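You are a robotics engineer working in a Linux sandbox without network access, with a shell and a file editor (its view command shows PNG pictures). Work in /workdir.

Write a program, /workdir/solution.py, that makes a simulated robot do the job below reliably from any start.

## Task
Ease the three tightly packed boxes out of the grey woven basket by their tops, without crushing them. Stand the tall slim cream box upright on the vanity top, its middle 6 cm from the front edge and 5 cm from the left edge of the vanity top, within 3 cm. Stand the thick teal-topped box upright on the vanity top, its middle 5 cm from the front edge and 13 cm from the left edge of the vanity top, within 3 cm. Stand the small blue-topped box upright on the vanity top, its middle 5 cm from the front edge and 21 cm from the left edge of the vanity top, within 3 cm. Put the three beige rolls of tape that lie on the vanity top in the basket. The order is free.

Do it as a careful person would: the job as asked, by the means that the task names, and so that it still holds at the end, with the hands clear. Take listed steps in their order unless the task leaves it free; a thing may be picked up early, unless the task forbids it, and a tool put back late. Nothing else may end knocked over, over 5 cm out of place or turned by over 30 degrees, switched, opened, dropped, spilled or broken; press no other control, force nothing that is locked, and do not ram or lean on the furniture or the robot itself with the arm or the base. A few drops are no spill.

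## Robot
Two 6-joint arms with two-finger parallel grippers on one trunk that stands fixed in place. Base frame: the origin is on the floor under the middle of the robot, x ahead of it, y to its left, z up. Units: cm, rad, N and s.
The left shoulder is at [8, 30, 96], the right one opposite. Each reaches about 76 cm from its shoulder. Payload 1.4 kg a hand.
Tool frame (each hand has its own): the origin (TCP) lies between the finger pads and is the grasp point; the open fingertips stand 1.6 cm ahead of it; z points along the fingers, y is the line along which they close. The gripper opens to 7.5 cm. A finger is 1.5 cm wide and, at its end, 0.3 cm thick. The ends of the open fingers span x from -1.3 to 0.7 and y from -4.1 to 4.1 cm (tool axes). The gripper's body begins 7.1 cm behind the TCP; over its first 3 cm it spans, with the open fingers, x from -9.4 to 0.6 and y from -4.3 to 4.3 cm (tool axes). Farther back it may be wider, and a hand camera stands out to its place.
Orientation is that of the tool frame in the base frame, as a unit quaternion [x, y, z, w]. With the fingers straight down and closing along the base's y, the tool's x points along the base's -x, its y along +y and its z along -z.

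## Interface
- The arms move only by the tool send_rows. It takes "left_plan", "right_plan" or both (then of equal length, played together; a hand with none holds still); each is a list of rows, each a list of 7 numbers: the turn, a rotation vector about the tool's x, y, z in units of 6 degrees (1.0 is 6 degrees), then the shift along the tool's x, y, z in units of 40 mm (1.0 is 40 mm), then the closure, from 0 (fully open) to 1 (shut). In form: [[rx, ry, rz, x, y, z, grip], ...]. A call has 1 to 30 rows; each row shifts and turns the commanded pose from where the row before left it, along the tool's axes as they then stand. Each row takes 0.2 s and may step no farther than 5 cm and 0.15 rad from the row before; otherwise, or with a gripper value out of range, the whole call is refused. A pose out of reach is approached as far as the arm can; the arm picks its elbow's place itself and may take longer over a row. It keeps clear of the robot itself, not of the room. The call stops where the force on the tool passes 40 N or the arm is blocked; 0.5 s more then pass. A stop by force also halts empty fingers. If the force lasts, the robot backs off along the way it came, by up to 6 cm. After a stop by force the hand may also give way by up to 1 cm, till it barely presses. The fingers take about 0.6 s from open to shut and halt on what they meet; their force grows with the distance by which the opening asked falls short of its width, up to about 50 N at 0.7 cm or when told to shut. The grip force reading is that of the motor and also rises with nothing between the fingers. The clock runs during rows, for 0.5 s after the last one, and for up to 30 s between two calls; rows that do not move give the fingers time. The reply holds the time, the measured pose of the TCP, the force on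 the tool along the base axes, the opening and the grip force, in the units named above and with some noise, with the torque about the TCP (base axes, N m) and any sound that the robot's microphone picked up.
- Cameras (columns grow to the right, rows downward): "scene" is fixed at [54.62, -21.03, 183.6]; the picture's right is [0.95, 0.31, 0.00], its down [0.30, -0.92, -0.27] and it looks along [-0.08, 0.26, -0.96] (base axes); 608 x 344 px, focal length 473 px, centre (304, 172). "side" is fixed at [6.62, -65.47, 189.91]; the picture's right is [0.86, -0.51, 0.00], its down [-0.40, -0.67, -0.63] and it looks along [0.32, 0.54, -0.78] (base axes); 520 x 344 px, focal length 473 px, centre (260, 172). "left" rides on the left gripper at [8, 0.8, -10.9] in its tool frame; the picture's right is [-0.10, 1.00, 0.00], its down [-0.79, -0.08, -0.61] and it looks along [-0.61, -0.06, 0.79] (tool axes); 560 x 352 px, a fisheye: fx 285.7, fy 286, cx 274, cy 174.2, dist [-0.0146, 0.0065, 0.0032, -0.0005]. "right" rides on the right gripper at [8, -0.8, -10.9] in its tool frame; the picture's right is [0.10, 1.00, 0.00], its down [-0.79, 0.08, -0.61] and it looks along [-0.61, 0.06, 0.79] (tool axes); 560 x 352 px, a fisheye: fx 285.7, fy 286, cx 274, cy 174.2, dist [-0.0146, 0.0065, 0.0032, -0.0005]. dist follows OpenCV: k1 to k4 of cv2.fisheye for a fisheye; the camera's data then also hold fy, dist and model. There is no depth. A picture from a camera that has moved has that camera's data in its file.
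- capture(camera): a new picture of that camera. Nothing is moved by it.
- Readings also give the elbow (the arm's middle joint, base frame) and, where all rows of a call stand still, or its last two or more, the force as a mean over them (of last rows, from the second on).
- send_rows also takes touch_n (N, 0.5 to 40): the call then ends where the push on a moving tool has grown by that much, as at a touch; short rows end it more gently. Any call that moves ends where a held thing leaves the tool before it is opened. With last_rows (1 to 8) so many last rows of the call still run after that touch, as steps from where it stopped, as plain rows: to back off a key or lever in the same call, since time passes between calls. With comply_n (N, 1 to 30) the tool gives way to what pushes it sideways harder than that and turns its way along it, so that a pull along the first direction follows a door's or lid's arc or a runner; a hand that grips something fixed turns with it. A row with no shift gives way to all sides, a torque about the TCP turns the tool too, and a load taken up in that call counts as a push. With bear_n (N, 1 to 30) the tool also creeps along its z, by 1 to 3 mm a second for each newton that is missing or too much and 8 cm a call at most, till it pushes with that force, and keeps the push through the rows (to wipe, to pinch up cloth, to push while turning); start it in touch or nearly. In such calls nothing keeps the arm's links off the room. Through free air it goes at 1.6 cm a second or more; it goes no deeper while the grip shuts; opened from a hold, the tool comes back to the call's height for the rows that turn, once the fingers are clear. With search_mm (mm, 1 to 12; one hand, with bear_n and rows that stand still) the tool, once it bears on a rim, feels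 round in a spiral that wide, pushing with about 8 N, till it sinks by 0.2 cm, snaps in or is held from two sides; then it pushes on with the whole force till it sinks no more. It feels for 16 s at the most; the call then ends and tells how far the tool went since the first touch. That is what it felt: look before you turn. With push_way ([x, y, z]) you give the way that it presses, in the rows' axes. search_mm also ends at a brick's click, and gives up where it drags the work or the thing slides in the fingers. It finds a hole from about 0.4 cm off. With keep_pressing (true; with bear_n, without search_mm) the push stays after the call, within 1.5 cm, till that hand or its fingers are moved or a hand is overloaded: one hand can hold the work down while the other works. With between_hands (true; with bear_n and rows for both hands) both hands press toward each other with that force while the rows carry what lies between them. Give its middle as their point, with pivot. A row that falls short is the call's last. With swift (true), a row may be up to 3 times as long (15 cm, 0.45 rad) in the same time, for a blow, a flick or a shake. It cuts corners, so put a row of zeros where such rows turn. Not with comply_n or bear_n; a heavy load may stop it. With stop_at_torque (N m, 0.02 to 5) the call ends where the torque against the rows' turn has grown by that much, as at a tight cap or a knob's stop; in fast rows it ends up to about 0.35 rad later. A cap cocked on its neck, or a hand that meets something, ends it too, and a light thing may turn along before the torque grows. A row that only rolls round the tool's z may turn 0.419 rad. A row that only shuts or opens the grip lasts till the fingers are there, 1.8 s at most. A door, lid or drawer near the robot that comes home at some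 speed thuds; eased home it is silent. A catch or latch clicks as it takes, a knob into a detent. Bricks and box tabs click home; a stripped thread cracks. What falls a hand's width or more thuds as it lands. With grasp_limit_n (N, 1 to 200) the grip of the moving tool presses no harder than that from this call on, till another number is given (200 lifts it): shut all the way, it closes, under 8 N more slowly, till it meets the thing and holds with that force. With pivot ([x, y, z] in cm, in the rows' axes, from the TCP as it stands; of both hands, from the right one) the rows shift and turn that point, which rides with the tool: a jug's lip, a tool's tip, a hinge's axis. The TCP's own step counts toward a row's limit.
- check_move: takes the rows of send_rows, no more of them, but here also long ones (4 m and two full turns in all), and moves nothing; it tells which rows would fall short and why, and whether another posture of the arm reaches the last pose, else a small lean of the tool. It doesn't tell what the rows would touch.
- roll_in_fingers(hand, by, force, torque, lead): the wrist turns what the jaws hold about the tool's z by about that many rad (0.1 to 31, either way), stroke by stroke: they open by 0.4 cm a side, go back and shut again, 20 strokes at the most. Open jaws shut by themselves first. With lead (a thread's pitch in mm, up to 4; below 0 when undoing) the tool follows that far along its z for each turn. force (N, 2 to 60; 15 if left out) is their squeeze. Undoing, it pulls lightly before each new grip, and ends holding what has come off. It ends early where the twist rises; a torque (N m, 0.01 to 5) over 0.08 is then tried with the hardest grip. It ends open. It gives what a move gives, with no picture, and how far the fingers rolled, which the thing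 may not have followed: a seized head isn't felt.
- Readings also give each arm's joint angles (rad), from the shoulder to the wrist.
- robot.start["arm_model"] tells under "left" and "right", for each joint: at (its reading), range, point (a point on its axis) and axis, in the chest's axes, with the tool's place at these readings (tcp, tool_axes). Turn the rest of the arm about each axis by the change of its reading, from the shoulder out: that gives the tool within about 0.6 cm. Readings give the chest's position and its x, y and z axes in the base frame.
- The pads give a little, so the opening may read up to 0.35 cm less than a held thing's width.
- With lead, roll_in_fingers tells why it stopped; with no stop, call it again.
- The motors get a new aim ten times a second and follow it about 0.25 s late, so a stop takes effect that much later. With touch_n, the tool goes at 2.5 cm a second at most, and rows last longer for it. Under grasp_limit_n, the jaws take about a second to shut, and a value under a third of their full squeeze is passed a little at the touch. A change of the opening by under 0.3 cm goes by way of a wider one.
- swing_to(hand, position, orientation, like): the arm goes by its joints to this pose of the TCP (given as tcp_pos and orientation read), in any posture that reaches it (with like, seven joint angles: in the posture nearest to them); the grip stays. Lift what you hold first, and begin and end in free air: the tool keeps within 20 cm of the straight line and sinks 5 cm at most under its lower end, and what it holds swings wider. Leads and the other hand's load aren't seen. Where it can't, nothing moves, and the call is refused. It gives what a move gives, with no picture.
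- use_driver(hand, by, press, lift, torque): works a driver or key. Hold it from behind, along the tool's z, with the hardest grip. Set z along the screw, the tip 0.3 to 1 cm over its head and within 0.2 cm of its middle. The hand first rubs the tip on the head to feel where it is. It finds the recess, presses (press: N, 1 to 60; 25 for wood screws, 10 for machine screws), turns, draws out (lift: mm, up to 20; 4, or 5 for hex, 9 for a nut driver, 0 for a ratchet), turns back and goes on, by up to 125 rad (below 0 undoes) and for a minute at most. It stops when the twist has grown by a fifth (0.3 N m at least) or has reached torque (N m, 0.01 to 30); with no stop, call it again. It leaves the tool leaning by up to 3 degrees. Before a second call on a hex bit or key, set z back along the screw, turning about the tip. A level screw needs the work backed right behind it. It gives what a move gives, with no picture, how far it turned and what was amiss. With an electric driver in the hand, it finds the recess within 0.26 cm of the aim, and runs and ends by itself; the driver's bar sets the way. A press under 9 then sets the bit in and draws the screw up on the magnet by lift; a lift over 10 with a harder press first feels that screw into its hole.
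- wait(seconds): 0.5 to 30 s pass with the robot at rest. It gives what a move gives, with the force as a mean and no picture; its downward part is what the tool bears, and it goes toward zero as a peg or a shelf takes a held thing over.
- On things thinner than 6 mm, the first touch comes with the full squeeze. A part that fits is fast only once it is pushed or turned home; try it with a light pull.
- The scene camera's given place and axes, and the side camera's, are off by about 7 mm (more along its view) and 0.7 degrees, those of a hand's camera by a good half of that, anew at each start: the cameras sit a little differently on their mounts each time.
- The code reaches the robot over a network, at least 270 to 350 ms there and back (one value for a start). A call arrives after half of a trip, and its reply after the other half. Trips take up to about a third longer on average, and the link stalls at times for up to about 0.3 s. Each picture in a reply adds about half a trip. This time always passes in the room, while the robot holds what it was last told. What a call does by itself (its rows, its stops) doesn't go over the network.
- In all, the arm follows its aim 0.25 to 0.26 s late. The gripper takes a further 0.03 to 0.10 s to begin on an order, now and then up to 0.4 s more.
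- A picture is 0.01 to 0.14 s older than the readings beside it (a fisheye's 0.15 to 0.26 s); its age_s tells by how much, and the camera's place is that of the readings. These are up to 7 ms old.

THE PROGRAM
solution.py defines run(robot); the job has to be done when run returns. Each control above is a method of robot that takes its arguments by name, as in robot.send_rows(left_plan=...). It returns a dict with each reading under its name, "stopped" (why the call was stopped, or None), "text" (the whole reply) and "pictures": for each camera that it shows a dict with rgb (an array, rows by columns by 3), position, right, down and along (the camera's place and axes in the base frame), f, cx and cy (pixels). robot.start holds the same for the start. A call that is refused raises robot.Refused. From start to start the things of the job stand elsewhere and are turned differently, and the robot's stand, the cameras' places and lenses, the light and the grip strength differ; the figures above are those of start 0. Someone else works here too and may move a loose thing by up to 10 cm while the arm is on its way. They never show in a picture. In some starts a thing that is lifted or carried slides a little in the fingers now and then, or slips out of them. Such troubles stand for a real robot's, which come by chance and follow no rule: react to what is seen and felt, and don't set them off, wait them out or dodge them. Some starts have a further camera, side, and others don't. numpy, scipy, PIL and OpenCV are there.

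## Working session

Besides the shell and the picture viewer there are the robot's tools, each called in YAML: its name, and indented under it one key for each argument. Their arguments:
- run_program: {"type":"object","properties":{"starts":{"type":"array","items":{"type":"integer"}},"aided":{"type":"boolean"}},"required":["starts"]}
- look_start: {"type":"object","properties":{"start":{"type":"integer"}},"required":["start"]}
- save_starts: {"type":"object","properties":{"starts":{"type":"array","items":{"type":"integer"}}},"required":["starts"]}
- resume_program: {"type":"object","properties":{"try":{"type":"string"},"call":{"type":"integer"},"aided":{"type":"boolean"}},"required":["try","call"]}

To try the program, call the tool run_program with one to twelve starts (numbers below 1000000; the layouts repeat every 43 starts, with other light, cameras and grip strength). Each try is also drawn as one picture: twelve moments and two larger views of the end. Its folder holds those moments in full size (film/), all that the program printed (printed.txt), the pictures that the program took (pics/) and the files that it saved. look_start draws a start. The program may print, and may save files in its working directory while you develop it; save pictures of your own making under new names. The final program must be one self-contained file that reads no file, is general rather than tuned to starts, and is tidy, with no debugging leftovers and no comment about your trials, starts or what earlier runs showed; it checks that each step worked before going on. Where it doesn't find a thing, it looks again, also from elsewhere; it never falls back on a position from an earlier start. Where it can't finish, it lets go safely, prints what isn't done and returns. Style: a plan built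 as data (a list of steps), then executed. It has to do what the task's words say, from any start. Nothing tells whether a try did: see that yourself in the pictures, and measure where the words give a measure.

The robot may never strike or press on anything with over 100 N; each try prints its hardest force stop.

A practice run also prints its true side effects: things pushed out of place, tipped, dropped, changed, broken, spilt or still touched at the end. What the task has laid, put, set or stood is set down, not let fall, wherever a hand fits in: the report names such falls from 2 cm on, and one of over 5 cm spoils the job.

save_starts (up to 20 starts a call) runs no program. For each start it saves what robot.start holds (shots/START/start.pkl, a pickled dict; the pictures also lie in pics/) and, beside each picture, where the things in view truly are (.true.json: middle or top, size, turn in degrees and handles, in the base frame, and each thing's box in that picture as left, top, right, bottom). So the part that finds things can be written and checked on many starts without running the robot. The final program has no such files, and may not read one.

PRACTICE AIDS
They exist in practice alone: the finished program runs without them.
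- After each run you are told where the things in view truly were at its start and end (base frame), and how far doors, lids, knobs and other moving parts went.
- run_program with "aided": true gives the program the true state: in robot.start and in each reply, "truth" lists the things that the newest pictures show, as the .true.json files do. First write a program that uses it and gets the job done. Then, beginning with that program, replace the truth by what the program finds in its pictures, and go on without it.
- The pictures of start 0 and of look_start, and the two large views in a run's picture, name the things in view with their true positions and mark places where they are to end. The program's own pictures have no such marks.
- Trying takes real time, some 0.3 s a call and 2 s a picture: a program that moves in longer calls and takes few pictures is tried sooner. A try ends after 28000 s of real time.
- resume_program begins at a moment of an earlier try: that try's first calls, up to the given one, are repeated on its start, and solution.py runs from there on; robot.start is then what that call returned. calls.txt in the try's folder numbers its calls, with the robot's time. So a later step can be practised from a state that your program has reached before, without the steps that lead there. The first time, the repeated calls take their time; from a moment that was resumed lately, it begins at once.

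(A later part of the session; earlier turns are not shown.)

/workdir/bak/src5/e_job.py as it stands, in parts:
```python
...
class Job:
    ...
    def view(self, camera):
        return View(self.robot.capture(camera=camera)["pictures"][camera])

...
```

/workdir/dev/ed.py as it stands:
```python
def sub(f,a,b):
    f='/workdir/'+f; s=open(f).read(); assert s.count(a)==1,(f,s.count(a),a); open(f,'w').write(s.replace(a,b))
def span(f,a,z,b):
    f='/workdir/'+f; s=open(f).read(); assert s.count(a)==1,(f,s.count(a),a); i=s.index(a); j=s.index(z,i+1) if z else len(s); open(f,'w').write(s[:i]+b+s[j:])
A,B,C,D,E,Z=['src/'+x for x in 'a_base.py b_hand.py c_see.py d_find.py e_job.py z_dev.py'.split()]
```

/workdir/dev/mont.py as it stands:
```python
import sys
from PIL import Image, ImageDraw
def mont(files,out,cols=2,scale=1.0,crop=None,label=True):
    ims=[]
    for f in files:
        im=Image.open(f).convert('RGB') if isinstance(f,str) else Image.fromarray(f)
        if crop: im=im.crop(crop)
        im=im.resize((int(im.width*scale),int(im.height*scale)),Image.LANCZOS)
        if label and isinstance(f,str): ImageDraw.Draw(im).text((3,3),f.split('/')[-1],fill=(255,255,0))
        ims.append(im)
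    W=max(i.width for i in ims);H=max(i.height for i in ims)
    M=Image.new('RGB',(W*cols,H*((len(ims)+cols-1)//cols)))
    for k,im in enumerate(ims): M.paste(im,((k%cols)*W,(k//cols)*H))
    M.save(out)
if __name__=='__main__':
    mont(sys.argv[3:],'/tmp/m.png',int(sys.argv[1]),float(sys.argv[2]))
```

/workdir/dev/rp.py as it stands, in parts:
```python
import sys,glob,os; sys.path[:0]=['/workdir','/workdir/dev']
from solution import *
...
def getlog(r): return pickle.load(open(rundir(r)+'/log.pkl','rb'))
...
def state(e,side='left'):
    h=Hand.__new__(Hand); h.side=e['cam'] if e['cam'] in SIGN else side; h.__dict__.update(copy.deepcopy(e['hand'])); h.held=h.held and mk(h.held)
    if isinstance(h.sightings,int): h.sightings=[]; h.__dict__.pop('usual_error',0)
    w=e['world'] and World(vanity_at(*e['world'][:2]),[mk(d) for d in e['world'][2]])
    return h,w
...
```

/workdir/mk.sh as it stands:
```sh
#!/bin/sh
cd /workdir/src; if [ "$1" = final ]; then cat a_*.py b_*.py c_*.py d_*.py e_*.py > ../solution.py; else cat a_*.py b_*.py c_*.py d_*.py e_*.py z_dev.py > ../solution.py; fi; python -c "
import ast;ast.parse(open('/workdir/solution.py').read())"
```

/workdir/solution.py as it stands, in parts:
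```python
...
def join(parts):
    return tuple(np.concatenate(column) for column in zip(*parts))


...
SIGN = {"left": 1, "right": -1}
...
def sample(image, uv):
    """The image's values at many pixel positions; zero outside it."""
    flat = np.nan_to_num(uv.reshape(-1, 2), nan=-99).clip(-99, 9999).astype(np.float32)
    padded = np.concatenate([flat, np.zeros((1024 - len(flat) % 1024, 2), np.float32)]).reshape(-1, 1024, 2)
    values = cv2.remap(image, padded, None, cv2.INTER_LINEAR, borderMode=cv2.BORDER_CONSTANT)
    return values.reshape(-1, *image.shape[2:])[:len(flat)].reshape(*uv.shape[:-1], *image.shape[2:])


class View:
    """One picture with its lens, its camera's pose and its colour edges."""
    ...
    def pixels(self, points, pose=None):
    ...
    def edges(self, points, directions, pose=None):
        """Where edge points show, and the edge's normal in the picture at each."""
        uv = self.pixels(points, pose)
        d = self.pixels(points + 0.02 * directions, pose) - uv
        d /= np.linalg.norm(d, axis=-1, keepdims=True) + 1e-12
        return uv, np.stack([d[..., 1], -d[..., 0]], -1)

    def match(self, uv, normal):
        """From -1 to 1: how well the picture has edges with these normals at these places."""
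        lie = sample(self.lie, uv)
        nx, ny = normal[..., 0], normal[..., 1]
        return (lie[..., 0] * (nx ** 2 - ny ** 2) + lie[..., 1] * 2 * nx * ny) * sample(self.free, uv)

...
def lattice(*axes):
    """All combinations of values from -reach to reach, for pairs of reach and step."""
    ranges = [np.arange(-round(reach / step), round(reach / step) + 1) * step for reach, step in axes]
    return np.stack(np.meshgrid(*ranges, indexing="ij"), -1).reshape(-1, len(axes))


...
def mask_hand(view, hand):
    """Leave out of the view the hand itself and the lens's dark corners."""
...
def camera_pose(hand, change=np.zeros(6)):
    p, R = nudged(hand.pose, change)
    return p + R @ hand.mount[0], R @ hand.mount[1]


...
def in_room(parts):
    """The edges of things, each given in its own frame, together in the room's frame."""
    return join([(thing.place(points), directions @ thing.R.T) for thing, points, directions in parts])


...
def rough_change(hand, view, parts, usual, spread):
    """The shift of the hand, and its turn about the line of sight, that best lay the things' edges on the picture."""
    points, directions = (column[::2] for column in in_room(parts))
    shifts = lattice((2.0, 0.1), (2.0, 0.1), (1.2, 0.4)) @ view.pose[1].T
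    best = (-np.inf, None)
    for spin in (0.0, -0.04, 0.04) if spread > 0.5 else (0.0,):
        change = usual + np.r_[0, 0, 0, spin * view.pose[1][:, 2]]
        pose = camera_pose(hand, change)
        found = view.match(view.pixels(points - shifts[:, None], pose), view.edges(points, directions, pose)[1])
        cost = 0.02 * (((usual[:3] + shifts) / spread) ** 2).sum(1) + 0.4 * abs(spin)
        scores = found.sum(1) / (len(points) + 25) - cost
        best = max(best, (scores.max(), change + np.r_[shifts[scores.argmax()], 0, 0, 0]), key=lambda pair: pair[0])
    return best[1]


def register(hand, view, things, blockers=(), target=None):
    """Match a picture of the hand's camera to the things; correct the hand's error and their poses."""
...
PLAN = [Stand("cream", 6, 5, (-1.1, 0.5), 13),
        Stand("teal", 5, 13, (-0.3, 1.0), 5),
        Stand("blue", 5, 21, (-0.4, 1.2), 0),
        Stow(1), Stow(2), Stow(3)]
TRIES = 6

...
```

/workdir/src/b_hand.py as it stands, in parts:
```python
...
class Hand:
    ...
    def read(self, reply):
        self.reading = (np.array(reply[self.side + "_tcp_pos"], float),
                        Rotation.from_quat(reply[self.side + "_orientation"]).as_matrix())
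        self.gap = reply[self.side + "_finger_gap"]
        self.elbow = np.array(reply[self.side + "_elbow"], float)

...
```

View /tmp/m.png

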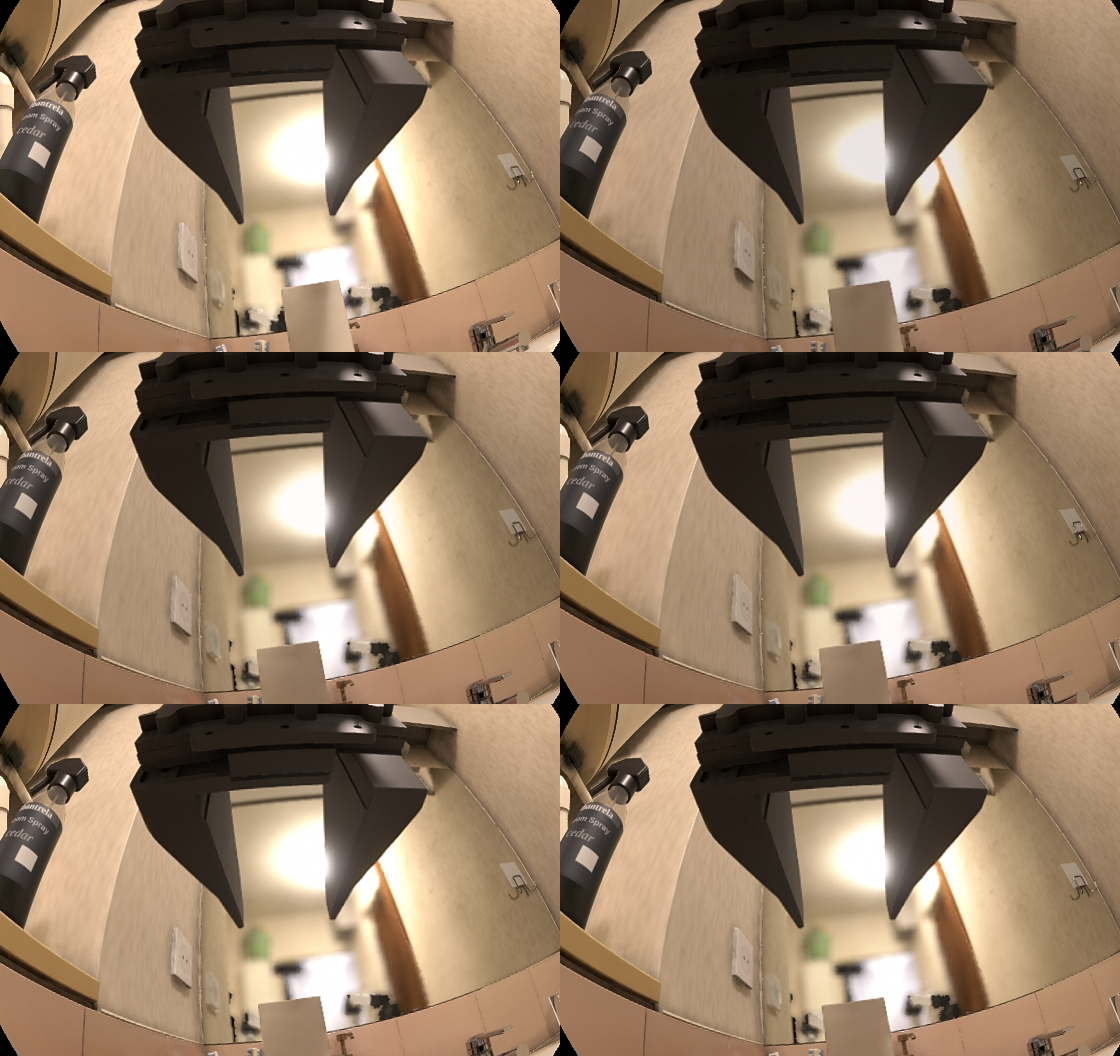

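```bash
cd /workdir; sed -n 80,147p src/z_dev.py | cut -c1-220 | tail -28; ./mk.sh; cat >> solution.py <<'EOF'
del PLAN[1:]
TRIES = 3
EOF
```

```text
            grp=[t for t in j.world if (t.name==name if e[1]=='self' else j.world.in_basket(t) if e[1]=='basket' else t.name==e[1])]
            j.world=j.world.including(*[t.at(t.pos+[*e[2],0]) for t in grp]); break
wrap(Job,'close_in',pre=_emu)
wrapf('beige_in_basket',lambda r,t,v,w:say('    beige',round(r,1)))
_run=run
def run(robot):
    if RESUME:
        robot.start.setdefault('pictures',{})
        for c in ('left','right'): robot.start['pictures'][c]=robot.capture(camera=c)['pictures'][c]
    spy=Spy(robot)
    try: _run(spy)
    except Exception: say(traceback.format_exc()); print(traceback.format_exc()[-900:])
    finally:
        say('end t',spy.t); pickle.dump(MOVES,open('moves.pkl','wb')); pickle.dump(LOG,open('log.pkl','wb')); open('log.txt','w').write('\n'.join(OUT)+'\n')
RESUME=None
if RESUME:
    def _resume(j):
        Lg=pickle.load(open(f'/workdir/runs/{RESUME[0]}/log.pkl','rb')); k=RESUME[1]; JOB.append(j)
        def mk(d):
            t=Thing.__new__(Thing); t.__dict__.update(copy.deepcopy(d)); return t
        for e in Lg[:k+1]:
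            h=j.hands[e['hand']['side']]; h.error,h.sightings,h.mount=(e['hand'][n] for n in ('error','sightings','mount')); j.hand=h
        for h in j.hands.values(): h.closure=float(np.clip(1-h.gap/OPEN,0,1))
        j.cameras=e['cams']; th=[mk(d) for d in e['world'][2]]; w=World(vanity_at(*e['world'][:2]),th)
        gone=[n for n in ROLLS if n not in w.things]; b=w['basket']
        j.stowed={n:model(n).at(b.pos) for n in gone[:RESUME[2]]}
        j.world=w.losing(*[model(n).at(b.pos) for n in gone[RESUME[2]:]]); j.overview()
    Job.survey=_resume
```

run_program:
  starts: [1146]
  aided: true

```text
start 1146: the program ran to its end; ended at 90 s after 54 calls; force stops 0; side effects: none; picture: runs/051_start1146/film.png
truly, at the start (base frame, cm): scent refill box middle [67.2, 2.9, 94.5], turned 0.0 degrees; vanity top left end top [66.0, 8.5, 85.0], turned -90.0 degrees; cotton buds box middle [67.2, 7.3, 92.8], turned 0.0 degrees; gauze box middle [67.2, 0.0, 90.3], turned 0.0 degrees; plaster tape roll middle [60.5, -5.8, 85.8], turned -90.0 degrees; woven basket middle [67.2, 4.2, 89.4], turned -90.0 degrees; plaster tape roll middle [54.7, -6.8, 85.8], turned -90.0 degrees; plaster tape roll middle [54.9, -15.3, 85.8], turned 111.0 degrees; hand brush middle [45.2, 48.2, 74.8], turned -90.0 degrees; dustpan middle [48.2, 48.2, 73.6], turned -90.0 degrees; candle glass middle [59.8, 35.8, 111.7], turned -90.0 degrees; first aid tin middle [56.2, 46.8, 111.1], turned -90.0 degrees; first aid tin lid middle [56.2, 46.8, 115.5], turned to -0.0 degrees (shut 0.0, open 100.0); room spray bottle middle [60.4, 23.3, 117.9], turned -160.0 degrees; hand cream sachet middle [65.0, -65.0, 85.2], turned -90.0 degrees
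truly, at the end (base frame, cm): scent refill box middle [56.7, 16.0, 94.1], turned 13.0 degrees; vanity top left end top [66.0, 8.5, 85.0], turned -90.0 degrees; cotton buds box middle [67.2, 7.4, 92.8], turned 0.0 degrees; gauze box middle [67.2, 0.0, 90.3], turned 0.0 degrees; plaster tape roll middle [60.5, -5.8, 85.8], turned -90.0 degrees; woven basket middle [67.2, 4.2, 89.4], turned -90.0 degrees; plaster tape roll middle [54.7, -6.8, 85.8], turned -90.0 degrees; plaster tape roll middle [54.9, -15.3, 85.8], turned 111.0 degrees; room spray bottle middle [60.4, 23.3, 117.9], turned -160.0 degrees; spray trigger middle [59.5, 25.8, 123.8], turned to -0.0 degrees (shut 0.0, open 22.0); candle glass middle [59.8, 35.8, 111.7], turned -90.0 degrees
truly, parts that move: first aid tin lid turns from 0 (shut) to 100 (open) degrees: -0 at the start, -0 to -0 on the way, -0 at the end; spray trigger turns from 0 (shut) to 22 (open) degrees: -0 at the start, -0 to -0 on the way, -0 at the end; soap dispenser pump slides from 0 (shut) to 14 (open) mm: -0 at the start, -0 to -0 on the way, -0 at the end; heater stop valve turns from 0 (shut) to 90 (open) degrees: 90 at the start, 90 to 90 on the way, 90 at the end; green purge knob turns from 0 (shut) to 90 (open) degrees: 0 at the start, 0 to 0 on the way, 0 at the end
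```

```bash
cd /workdir; head -30 runs/051_start1146/log.txt | cut -c1-230; cp bak/solution9.py /tmp/sol9.py; ./mk.sh; python dev/rp.py 051_start1146 4 5 6 7 2>&1 | tail -3; cp bak/solution9.py solution.py
```

```text
    seek_basket 0.60
    seek roll 1 0.77 [61.3 -5.7 85.8] 0
    seek roll 2 0.77 [55.3 -6.9 85.8] 0
    seek roll 3 0.74 [55.7 -15.5 85.8] 0
    find_mount left [7.44 0.66 -10.84]
  look#1 t15 at [42.8 0.5 105.8] err [-0.4 -1.0 0.9] [-2.9 -3.0 -2.0]  tl:0.59[0.7 0.1] cm:0.74[0.7 0.1] be:0.65[0.6 0.0] bt:0.60[0.6 0.1] r1:0.67[0.7 -0.0] r2:0.72[0.7 -0.0] r3:0.68[0.8 -0.1]
    bring_in_line 0.70
    bring_in_line 0.70
    seek_vanity 0.69
  look#3 fixed  tl:0.64[0.7 0.1] cm:0.64[0.7 0.1] be:0.56[0.7 -0.0] bt:0.36[0.7 0.1] r1:0.71[0.7 0.0] r2:0.71[0.7 -0.0] r3:0.70[0.8 -0.1]
  look#3 fixed  tl:0.66[0.7 0.1] cm:0.67[0.7 0.1] be:0.59[0.7 0.0] bt:0.43[0.7 0.1] r1:0.67[0.7 -0.0] r2:0.62[0.7 -0.0] r3:0.62[0.8 -0.1]
  survey shift [0.7 0.1 0.0] F,L off [-0.0 0.1] ['scene', 'side'] [] 9s
== stand_box cream t15
== use left t15
  look#4 fixed  tl:0.64 cm:0.64 be:0.57 bt:0.36 r1:0.71 r2:0.71 r3:0.70
  plan_box ((90, 0.5, 2.0), 42) 0.8s
  look#5 fixed  cm:0.62 be:0.51 bt:0.32 r1:0.71 r2:0.71 r3:0.70
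  look#6 t28 at [60.7 3.9 107.5] err [-1.0 0.1 0.9] [-2.5 -2.8 -1.3]  cm:0.35
  look#7 t30 at [61.3 3.1 107.2] err [-0.9 0.3 0.7] [-2.4 -2.8 -1.3]  cm:0.29
  look#8 t33 at [64.2 2.6 104.1] err [-1.1 0.1 0.7] [-1.6 -2.8 -1.3]  tl:0.25 cm:0.52
  look#9 t38 at [66.9 2.9 102.2] err [-1.1 0.1 0.7] [-0.4 -2.8 -1.2]  tl:0.44 cm:0.43 be:-0.01
  take cream gap 2.9
      ~cream [67.1, 2.9, 99.4] 0.0 2
    load depth 1.2 tilt 1 off[0.0 -0.0 -1.0] 0.1s
  look#10 t45 at [67.0 3.0 107.3] err [-1.1 0.1 0.7] [-0.4 -2.8 -1.2] 
    move [66.9 3.0 112.8] left [-0.15 0.18 1.50] gap 2.9 {'speed': 0.8}
      ~cream [67.2, 2.9, 103.4] 0.0 2
    load depth 1.2 tilt 1 off[0.1 -0.2 -0.9] 0.1s
  look#11 t48 at [67.1 2.8 111.3] err [-1.1 0.1 0.7] [-0.4 -2.8 -1.2] 
      ~cream [66.9, 3.1, 107.6] 0.0 1
```

View /tmp/m.png

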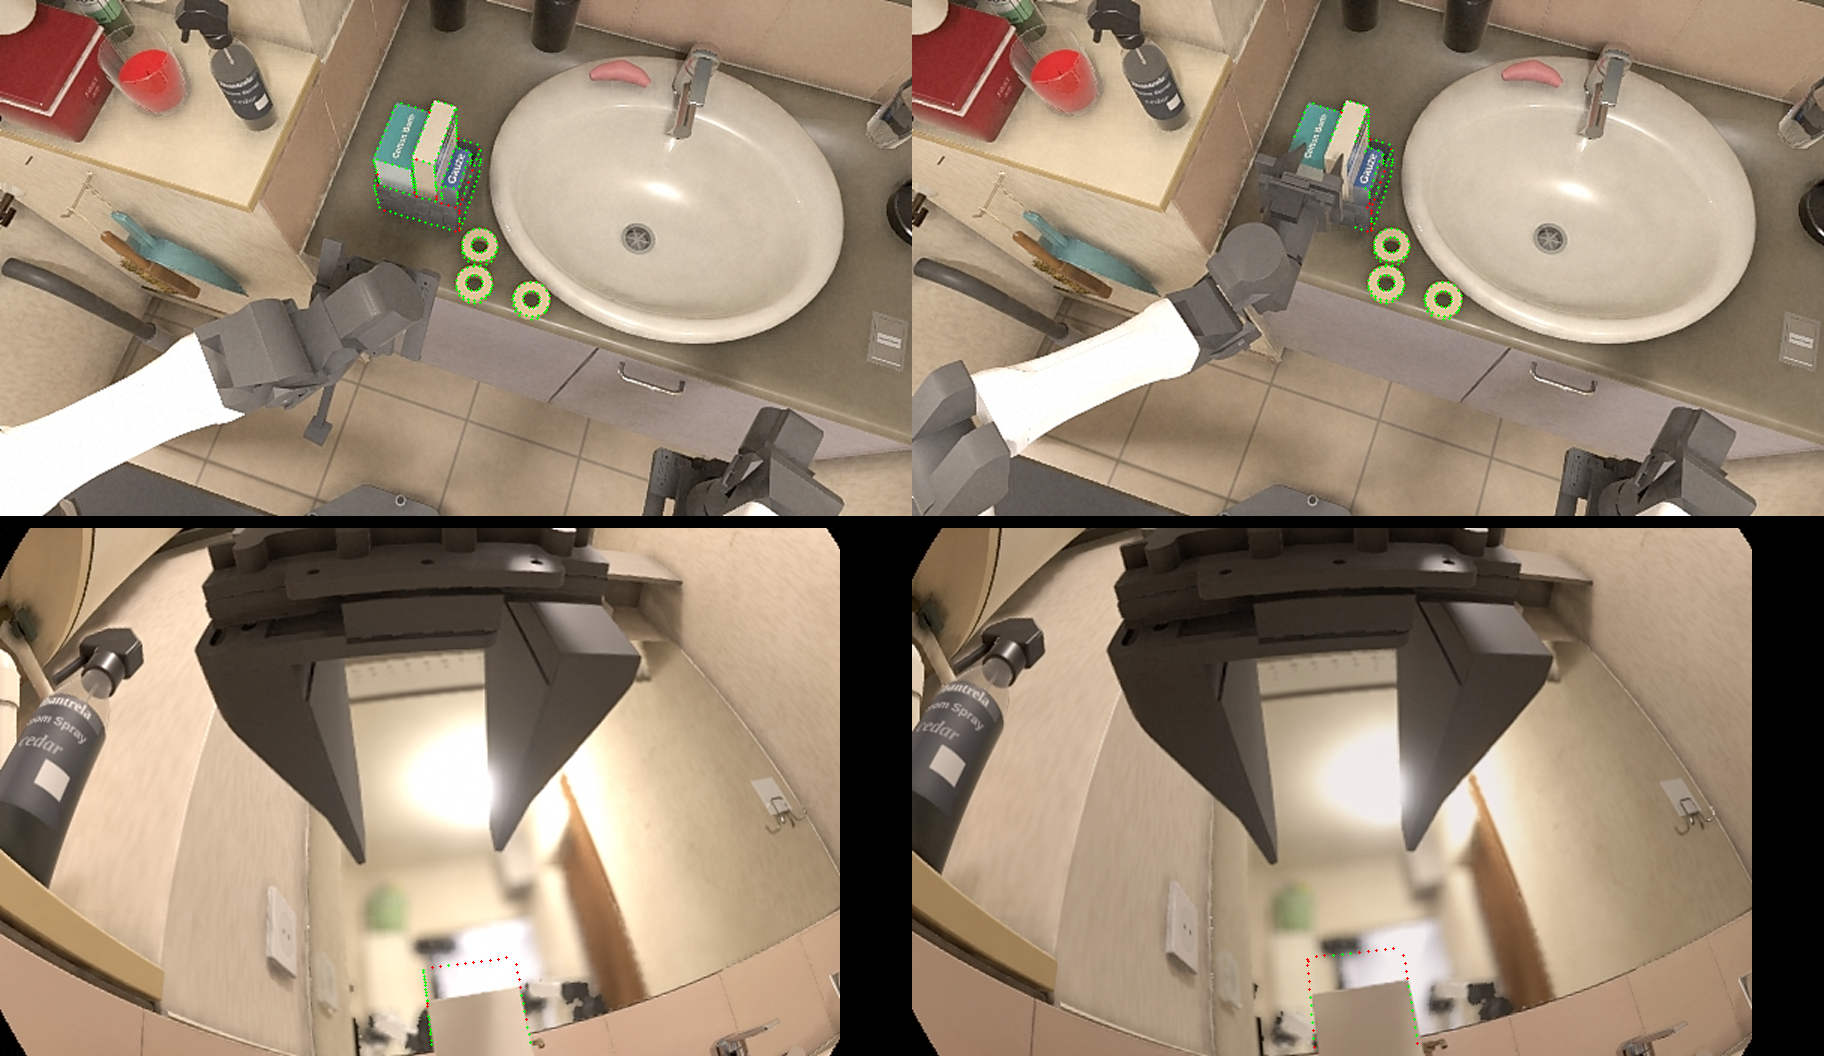

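```bash
cd /workdir; ls runs/*/log.pkl | wc -l; ls -d runs/*/log.txt | sed 's/runs.//; s/_start.*//' | uniq -c | tail -12 | tr '\n' ' '; echo; for f in runs/0[3-5]*/log.txt; do awk -v f=$f '/plan_box/{p=$0} /take cream/{t=1} t&&/load depth/{print f, p, $0; exit}' $f; done | sed 's/runs.//; s/.log.txt//; s/  */ /g' | cut -c1-130 | tail -45
```

```text
93
     12 030       1 031       1 032       8 033       2 034       2 035       2 036       3 038       1 039       1 040       8 046       1 051 
038_start1001 plan_box ((90, -1.9, 2.0), 42) 0.2s load depth 2.3 tilt 1 off[0.0 -0.1 0.4] 0.0s
038_start1002 plan_box ((81, 0.5, 3.0), 42) 0.7s load depth 3.4 tilt 1 off[-0.1 -0.1 0.2] 0.1s
038_start1004 plan_box ((90, -1.9, 2.0), 42) 0.2s load depth 2.2 tilt 1 off[0.3 -0.1 0.3] 0.1s
046_start1042 plan_box ((69, 0.5, 3.0), 42) 1.5s load depth 3.1 tilt 1 off[0.2 -0.2 0.1] 0.1s
046_start1056 plan_box ((90, 0.5, 3.0), 42) 0.5s load depth 3.3 tilt 2 off[0.2 -0.0 0.2] 0.1s
046_start1062 plan_box ((84, 0.5, 3.0), 42) 0.9s load depth 3.3 tilt 1 off[0.2 -0.1 0.2] 0.1s
046_start1064 plan_box ((72, 0.5, 3.0), 42) 1.2s load depth 3.2 tilt 1 off[-0.3 -0.0 -0.1] 0.1s
046_start1067 plan_box ((78, 0.5, 3.0), 42) 1.0s load depth 3.0 tilt 0 off[0.0 0.0 0.2] 0.1s
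046_start1077 plan_box ((81, 0.5, 3.0), 42) 0.8s load depth 2.6 tilt 1 off[0.1 -0.2 0.2] 0.1s
046_start1086 plan_box ((69, 0.5, 3.0), 42) 1.3s load depth 2.9 tilt 0 off[0.4 0.0 0.1] 0.1s
046_start1087 plan_box ((90, -0.7, 2.0), 42) 0.3s load depth 2.4 tilt 2 off[0.2 -0.2 0.4] 0.1s
051_start1146 plan_box ((90, 0.5, 2.0), 42) 0.8s load depth 1.2 tilt 1 off[0.0 -0.0 -1.0] 0.1s
```

```bash
cd /workdir; mkdir -p /tmp/ev; cat src/a_*.py src/b_*.py src/c_*.py src/d_*.py src/e_*.py src/z_dev.py > /tmp/ev/solution.py; sed "s#\['/workdir','/workdir/dev'\]#['/tmp/ev','/workdir/dev']#" dev/rp.py > /tmp/ev/rp2.py; cat > /tmp/ev/cmp.py <<'EOF'
import sys; sys.path.insert(0,'/tmp/ev')
from rp2 import *
old=S.rough_change
def new(hand, view, parts, usual, spread):
    points, directions = (column[::2] for column in in_room(parts))
    shifts = lattice((2.0, 0.1), (2.0, 0.1), (1.2, 0.4)) @ view.pose[1].T
    best = (-np.inf, None)
    for spin in (0.0, -0.04, 0.04) if spread > 0.5 else (0.0,):
        change = usual + np.r_[0, 0, 0, spin * view.pose[1][:, 2]]
        pose = camera_pose(hand, change)
        uv=view.pixels(points - shifts[:, None], pose)
        found = view.match(uv, view.edges(points, directions, pose)[1])
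        cost = 0.02 * (((usual[:3] + shifts) / spread) ** 2).sum(1) + 0.4 * abs(spin)
        scores = found.sum(1) / (sample(view.free,uv).sum(1) + 25) - cost
        best = max(best, (scores.max(), change + np.r_[shifts[scores.argmax()], 0, 0, 0]), key=lambda pair: pair[0])
    return best[1]
for r in sys.argv[1:]:
    Lg=getlog(r); n=0
    for k,e in enumerate(Lg):
        if e['cam'] not in SIGN or not e['world'] or not isinstance(e['hand']['sightings'],list) or not e['hand']['sightings']: continue
        v=View(e['pic']); res=[]
        for f in (old,new):
            S.rough_change=f
            h,w=state(e); mask_hand(v,h); v.pose=camera_pose(h)
            sc=register(h,v,[*w],[w.vanity]); res.append((h.error.copy(),sc))
        n+=1
        d=res[1][0][:3]-res[0][0][:3]
        if np.linalg.norm(d)>0.25:
            print(r,k,'held' if h.held else '',h.pose[0].round(0),'d',d.round(2),*[' '.join(f'{a[0]+a[-1]}:{b:.2f}' for a,b in x[1].items())+' |' for x in res],flush=True)
    print(r,'looks',n,flush=True)
EOF
cd /tmp/ev; export OMP_NUM_THREADS=1; (timeout 500 python cmp.py 051_start1146 046_start1042 046_start1056 046_start1062 046_start1064 038_start1001 038_start1002 > a.txt 2>&1 &) ; timeout 500 python cmp.py 046_start1067 046_start1077 046_start1086 046_start1087 038_start1004 > b.txt 2>&1; sleep 20; cat a.txt b.txt | cut -c1-220
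```

```text
051_start1146 6  [ 61.   4. 109.] d [-0.01 -0.04  1.06] cm:0.35 | cm:0.58 |
051_start1146 14 held [ 56.  15. 107.] d [-0.12  0.08  0.83] tl:0.48 be:-0.04 | tl:0.63 |
051_start1146 looks 13
046_start1042 looks 49
046_start1056 looks 52
046_start1062 looks 51
046_start1064 looks 49
038_start1001 38  [69. -3. 95.] d [0.27 0.08 0.29] bt:0.67 r1:0.29 tl:0.66 | bt:0.64 r1:0.51 tl:0.66 |
038_start1001 looks 50
038_start1002 looks 52
046_start1067 51 held [64.  3. 97.] d [ 0.03  0.3  -0.05] bt:0.56 cm:0.52 tl:0.74 be:0.38 | bt:0.56 cm:0.48 tl:0.66 be:0.15 |
046_start1067 looks 49
046_start1077 looks 49
046_start1086 looks 50
046_start1087 looks 53
038_start1004 127  [70. -1. 95.] d [0.14 0.07 0.42] bt:0.69 r1:0.63 tl:0.73 | bt:0.30 r1:0.69 tl:0.72 |
038_start1004 133  [70. -1. 95.] d [0.36 0.09 0.36] bt:0.72 r1:0.31 tl:0.77 | bt:0.63 r1:0.73 tl:0.76 |
038_start1004 134  [70. -1. 95.] d [0.2  0.13 0.37] bt:0.72 r1:0.33 tl:0.76 | bt:0.23 r1:0.73 tl:0.76 |
038_start1004 looks 198
```

```bash
cd /tmp/ev; python - <<'EOF'
s=open('cmp.py').read()
s=s.replace("scores = found.sum(1) / (sample(view.free,uv).sum(1) + 25) - cost",
"""scores = found.sum(1) / (sample(np.ones_like(view.free),uv).sum(1) + 25) - cost""")
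open('cmp.py','w').write(s)
EOF
export OMP_NUM_THREADS=1; L=$(ls -d /workdir/runs/03[0-6]_*/log.pkl /workdir/runs/039_*/log.pkl /workdir/runs/040_*/log.pkl | xargs -n1 dirname | xargs -n1 basename); A=$(echo "$L" | awk 'NR%2==0'); B=$(echo "$L" | awk 'NR%2==1')
(timeout 540 python cmp.py 051_start1146 046_start1042 046_start1056 046_start1062 046_start1064 038_start1001 038_start1002 $A > a.txt 2>&1 &) ; timeout 540 python cmp.py 046_start1067 046_start1077 046_start1086 046_start1087 038_start1004 $B > b.txt 2>&1; sleep 15; cat a.txt b.txt | grep -v looks | cut -c1-200; cat a.txt b.txt | awk '/looks/{n+=$3;r++}END{print r,n}'
```

```text
051_start1146 6  [ 61.   4. 109.] d [-0.01 -0.04  1.06] cm:0.35 | cm:0.58 |
051_start1146 14 held [ 56.  15. 107.] d [-0.1   0.09  0.83] tl:0.48 be:-0.04 | tl:0.61 |
046_start1067 51 held [64.  3. 97.] d [ 0.03  0.3  -0.05] bt:0.56 cm:0.52 tl:0.74 be:0.38 | bt:0.56 cm:0.48 tl:0.66 be:0.15 |
038_start1004 133  [70. -1. 95.] d [0.36 0.09 0.36] bt:0.72 r1:0.31 tl:0.77 | bt:0.63 r1:0.73 tl:0.76 |
030_start157 6  [ 61.   3. 108.] d [-0.71  1.01  1.06] tl:0.00 cm:0.00 | cm:0.44 |
21 1208
```

```bash
cd /workdir; python - <<'EOF'
import sys; sys.path.insert(0,'/workdir/dev')
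from ed import *
sub(C,"""        found = view.match(view.pixels(points - shifts[:, None], pose), view.edges(points, directions, pose)[1])
        cost = 0.02 * (((usual[:3] + shifts) / spread) ** 2).sum(1) + 0.4 * abs(spin)
        scores = found.sum(1) / (len(points) + 25) - cost
""","""        uv = view.pixels(points - shifts[:, None], pose)
        found, in_picture = view.match(uv, view.edges(points, directions, pose)[1]), sample(np.ones_like(view.free), uv)
        cost = 0.02 * (((usual[:3] + shifts) / spread) ** 2).sum(1) + 0.4 * abs(spin)
        scores = found.sum(1) / (in_picture.sum(1) + 25) - cost
""")
sub(E,"TRIES = 6","TRIES = 8")
EOF
./mk.sh final; awk 'length>120' solution.py; diff solution.py bak/solution9.py; mkdir -p bak/src10; cp src/* bak/src10/; cp solution.py bak/solution10.py
```

```text
880,881c880
<         uv = view.pixels(points - shifts[:, None], pose)
<         found, in_picture = view.match(uv, view.edges(points, directions, pose)[1]), sample(np.ones_like(view.free), uv)
---
>         found = view.match(view.pixels(points - shifts[:, None], pose), view.edges(points, directions, pose)[1])
883c882
<         scores = found.sum(1) / (in_picture.sum(1) + 25) - cost
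---
>         scores = found.sum(1) / (len(points) + 25) - cost
1818c1817
< TRIES = 8
---
> TRIES = 6
```

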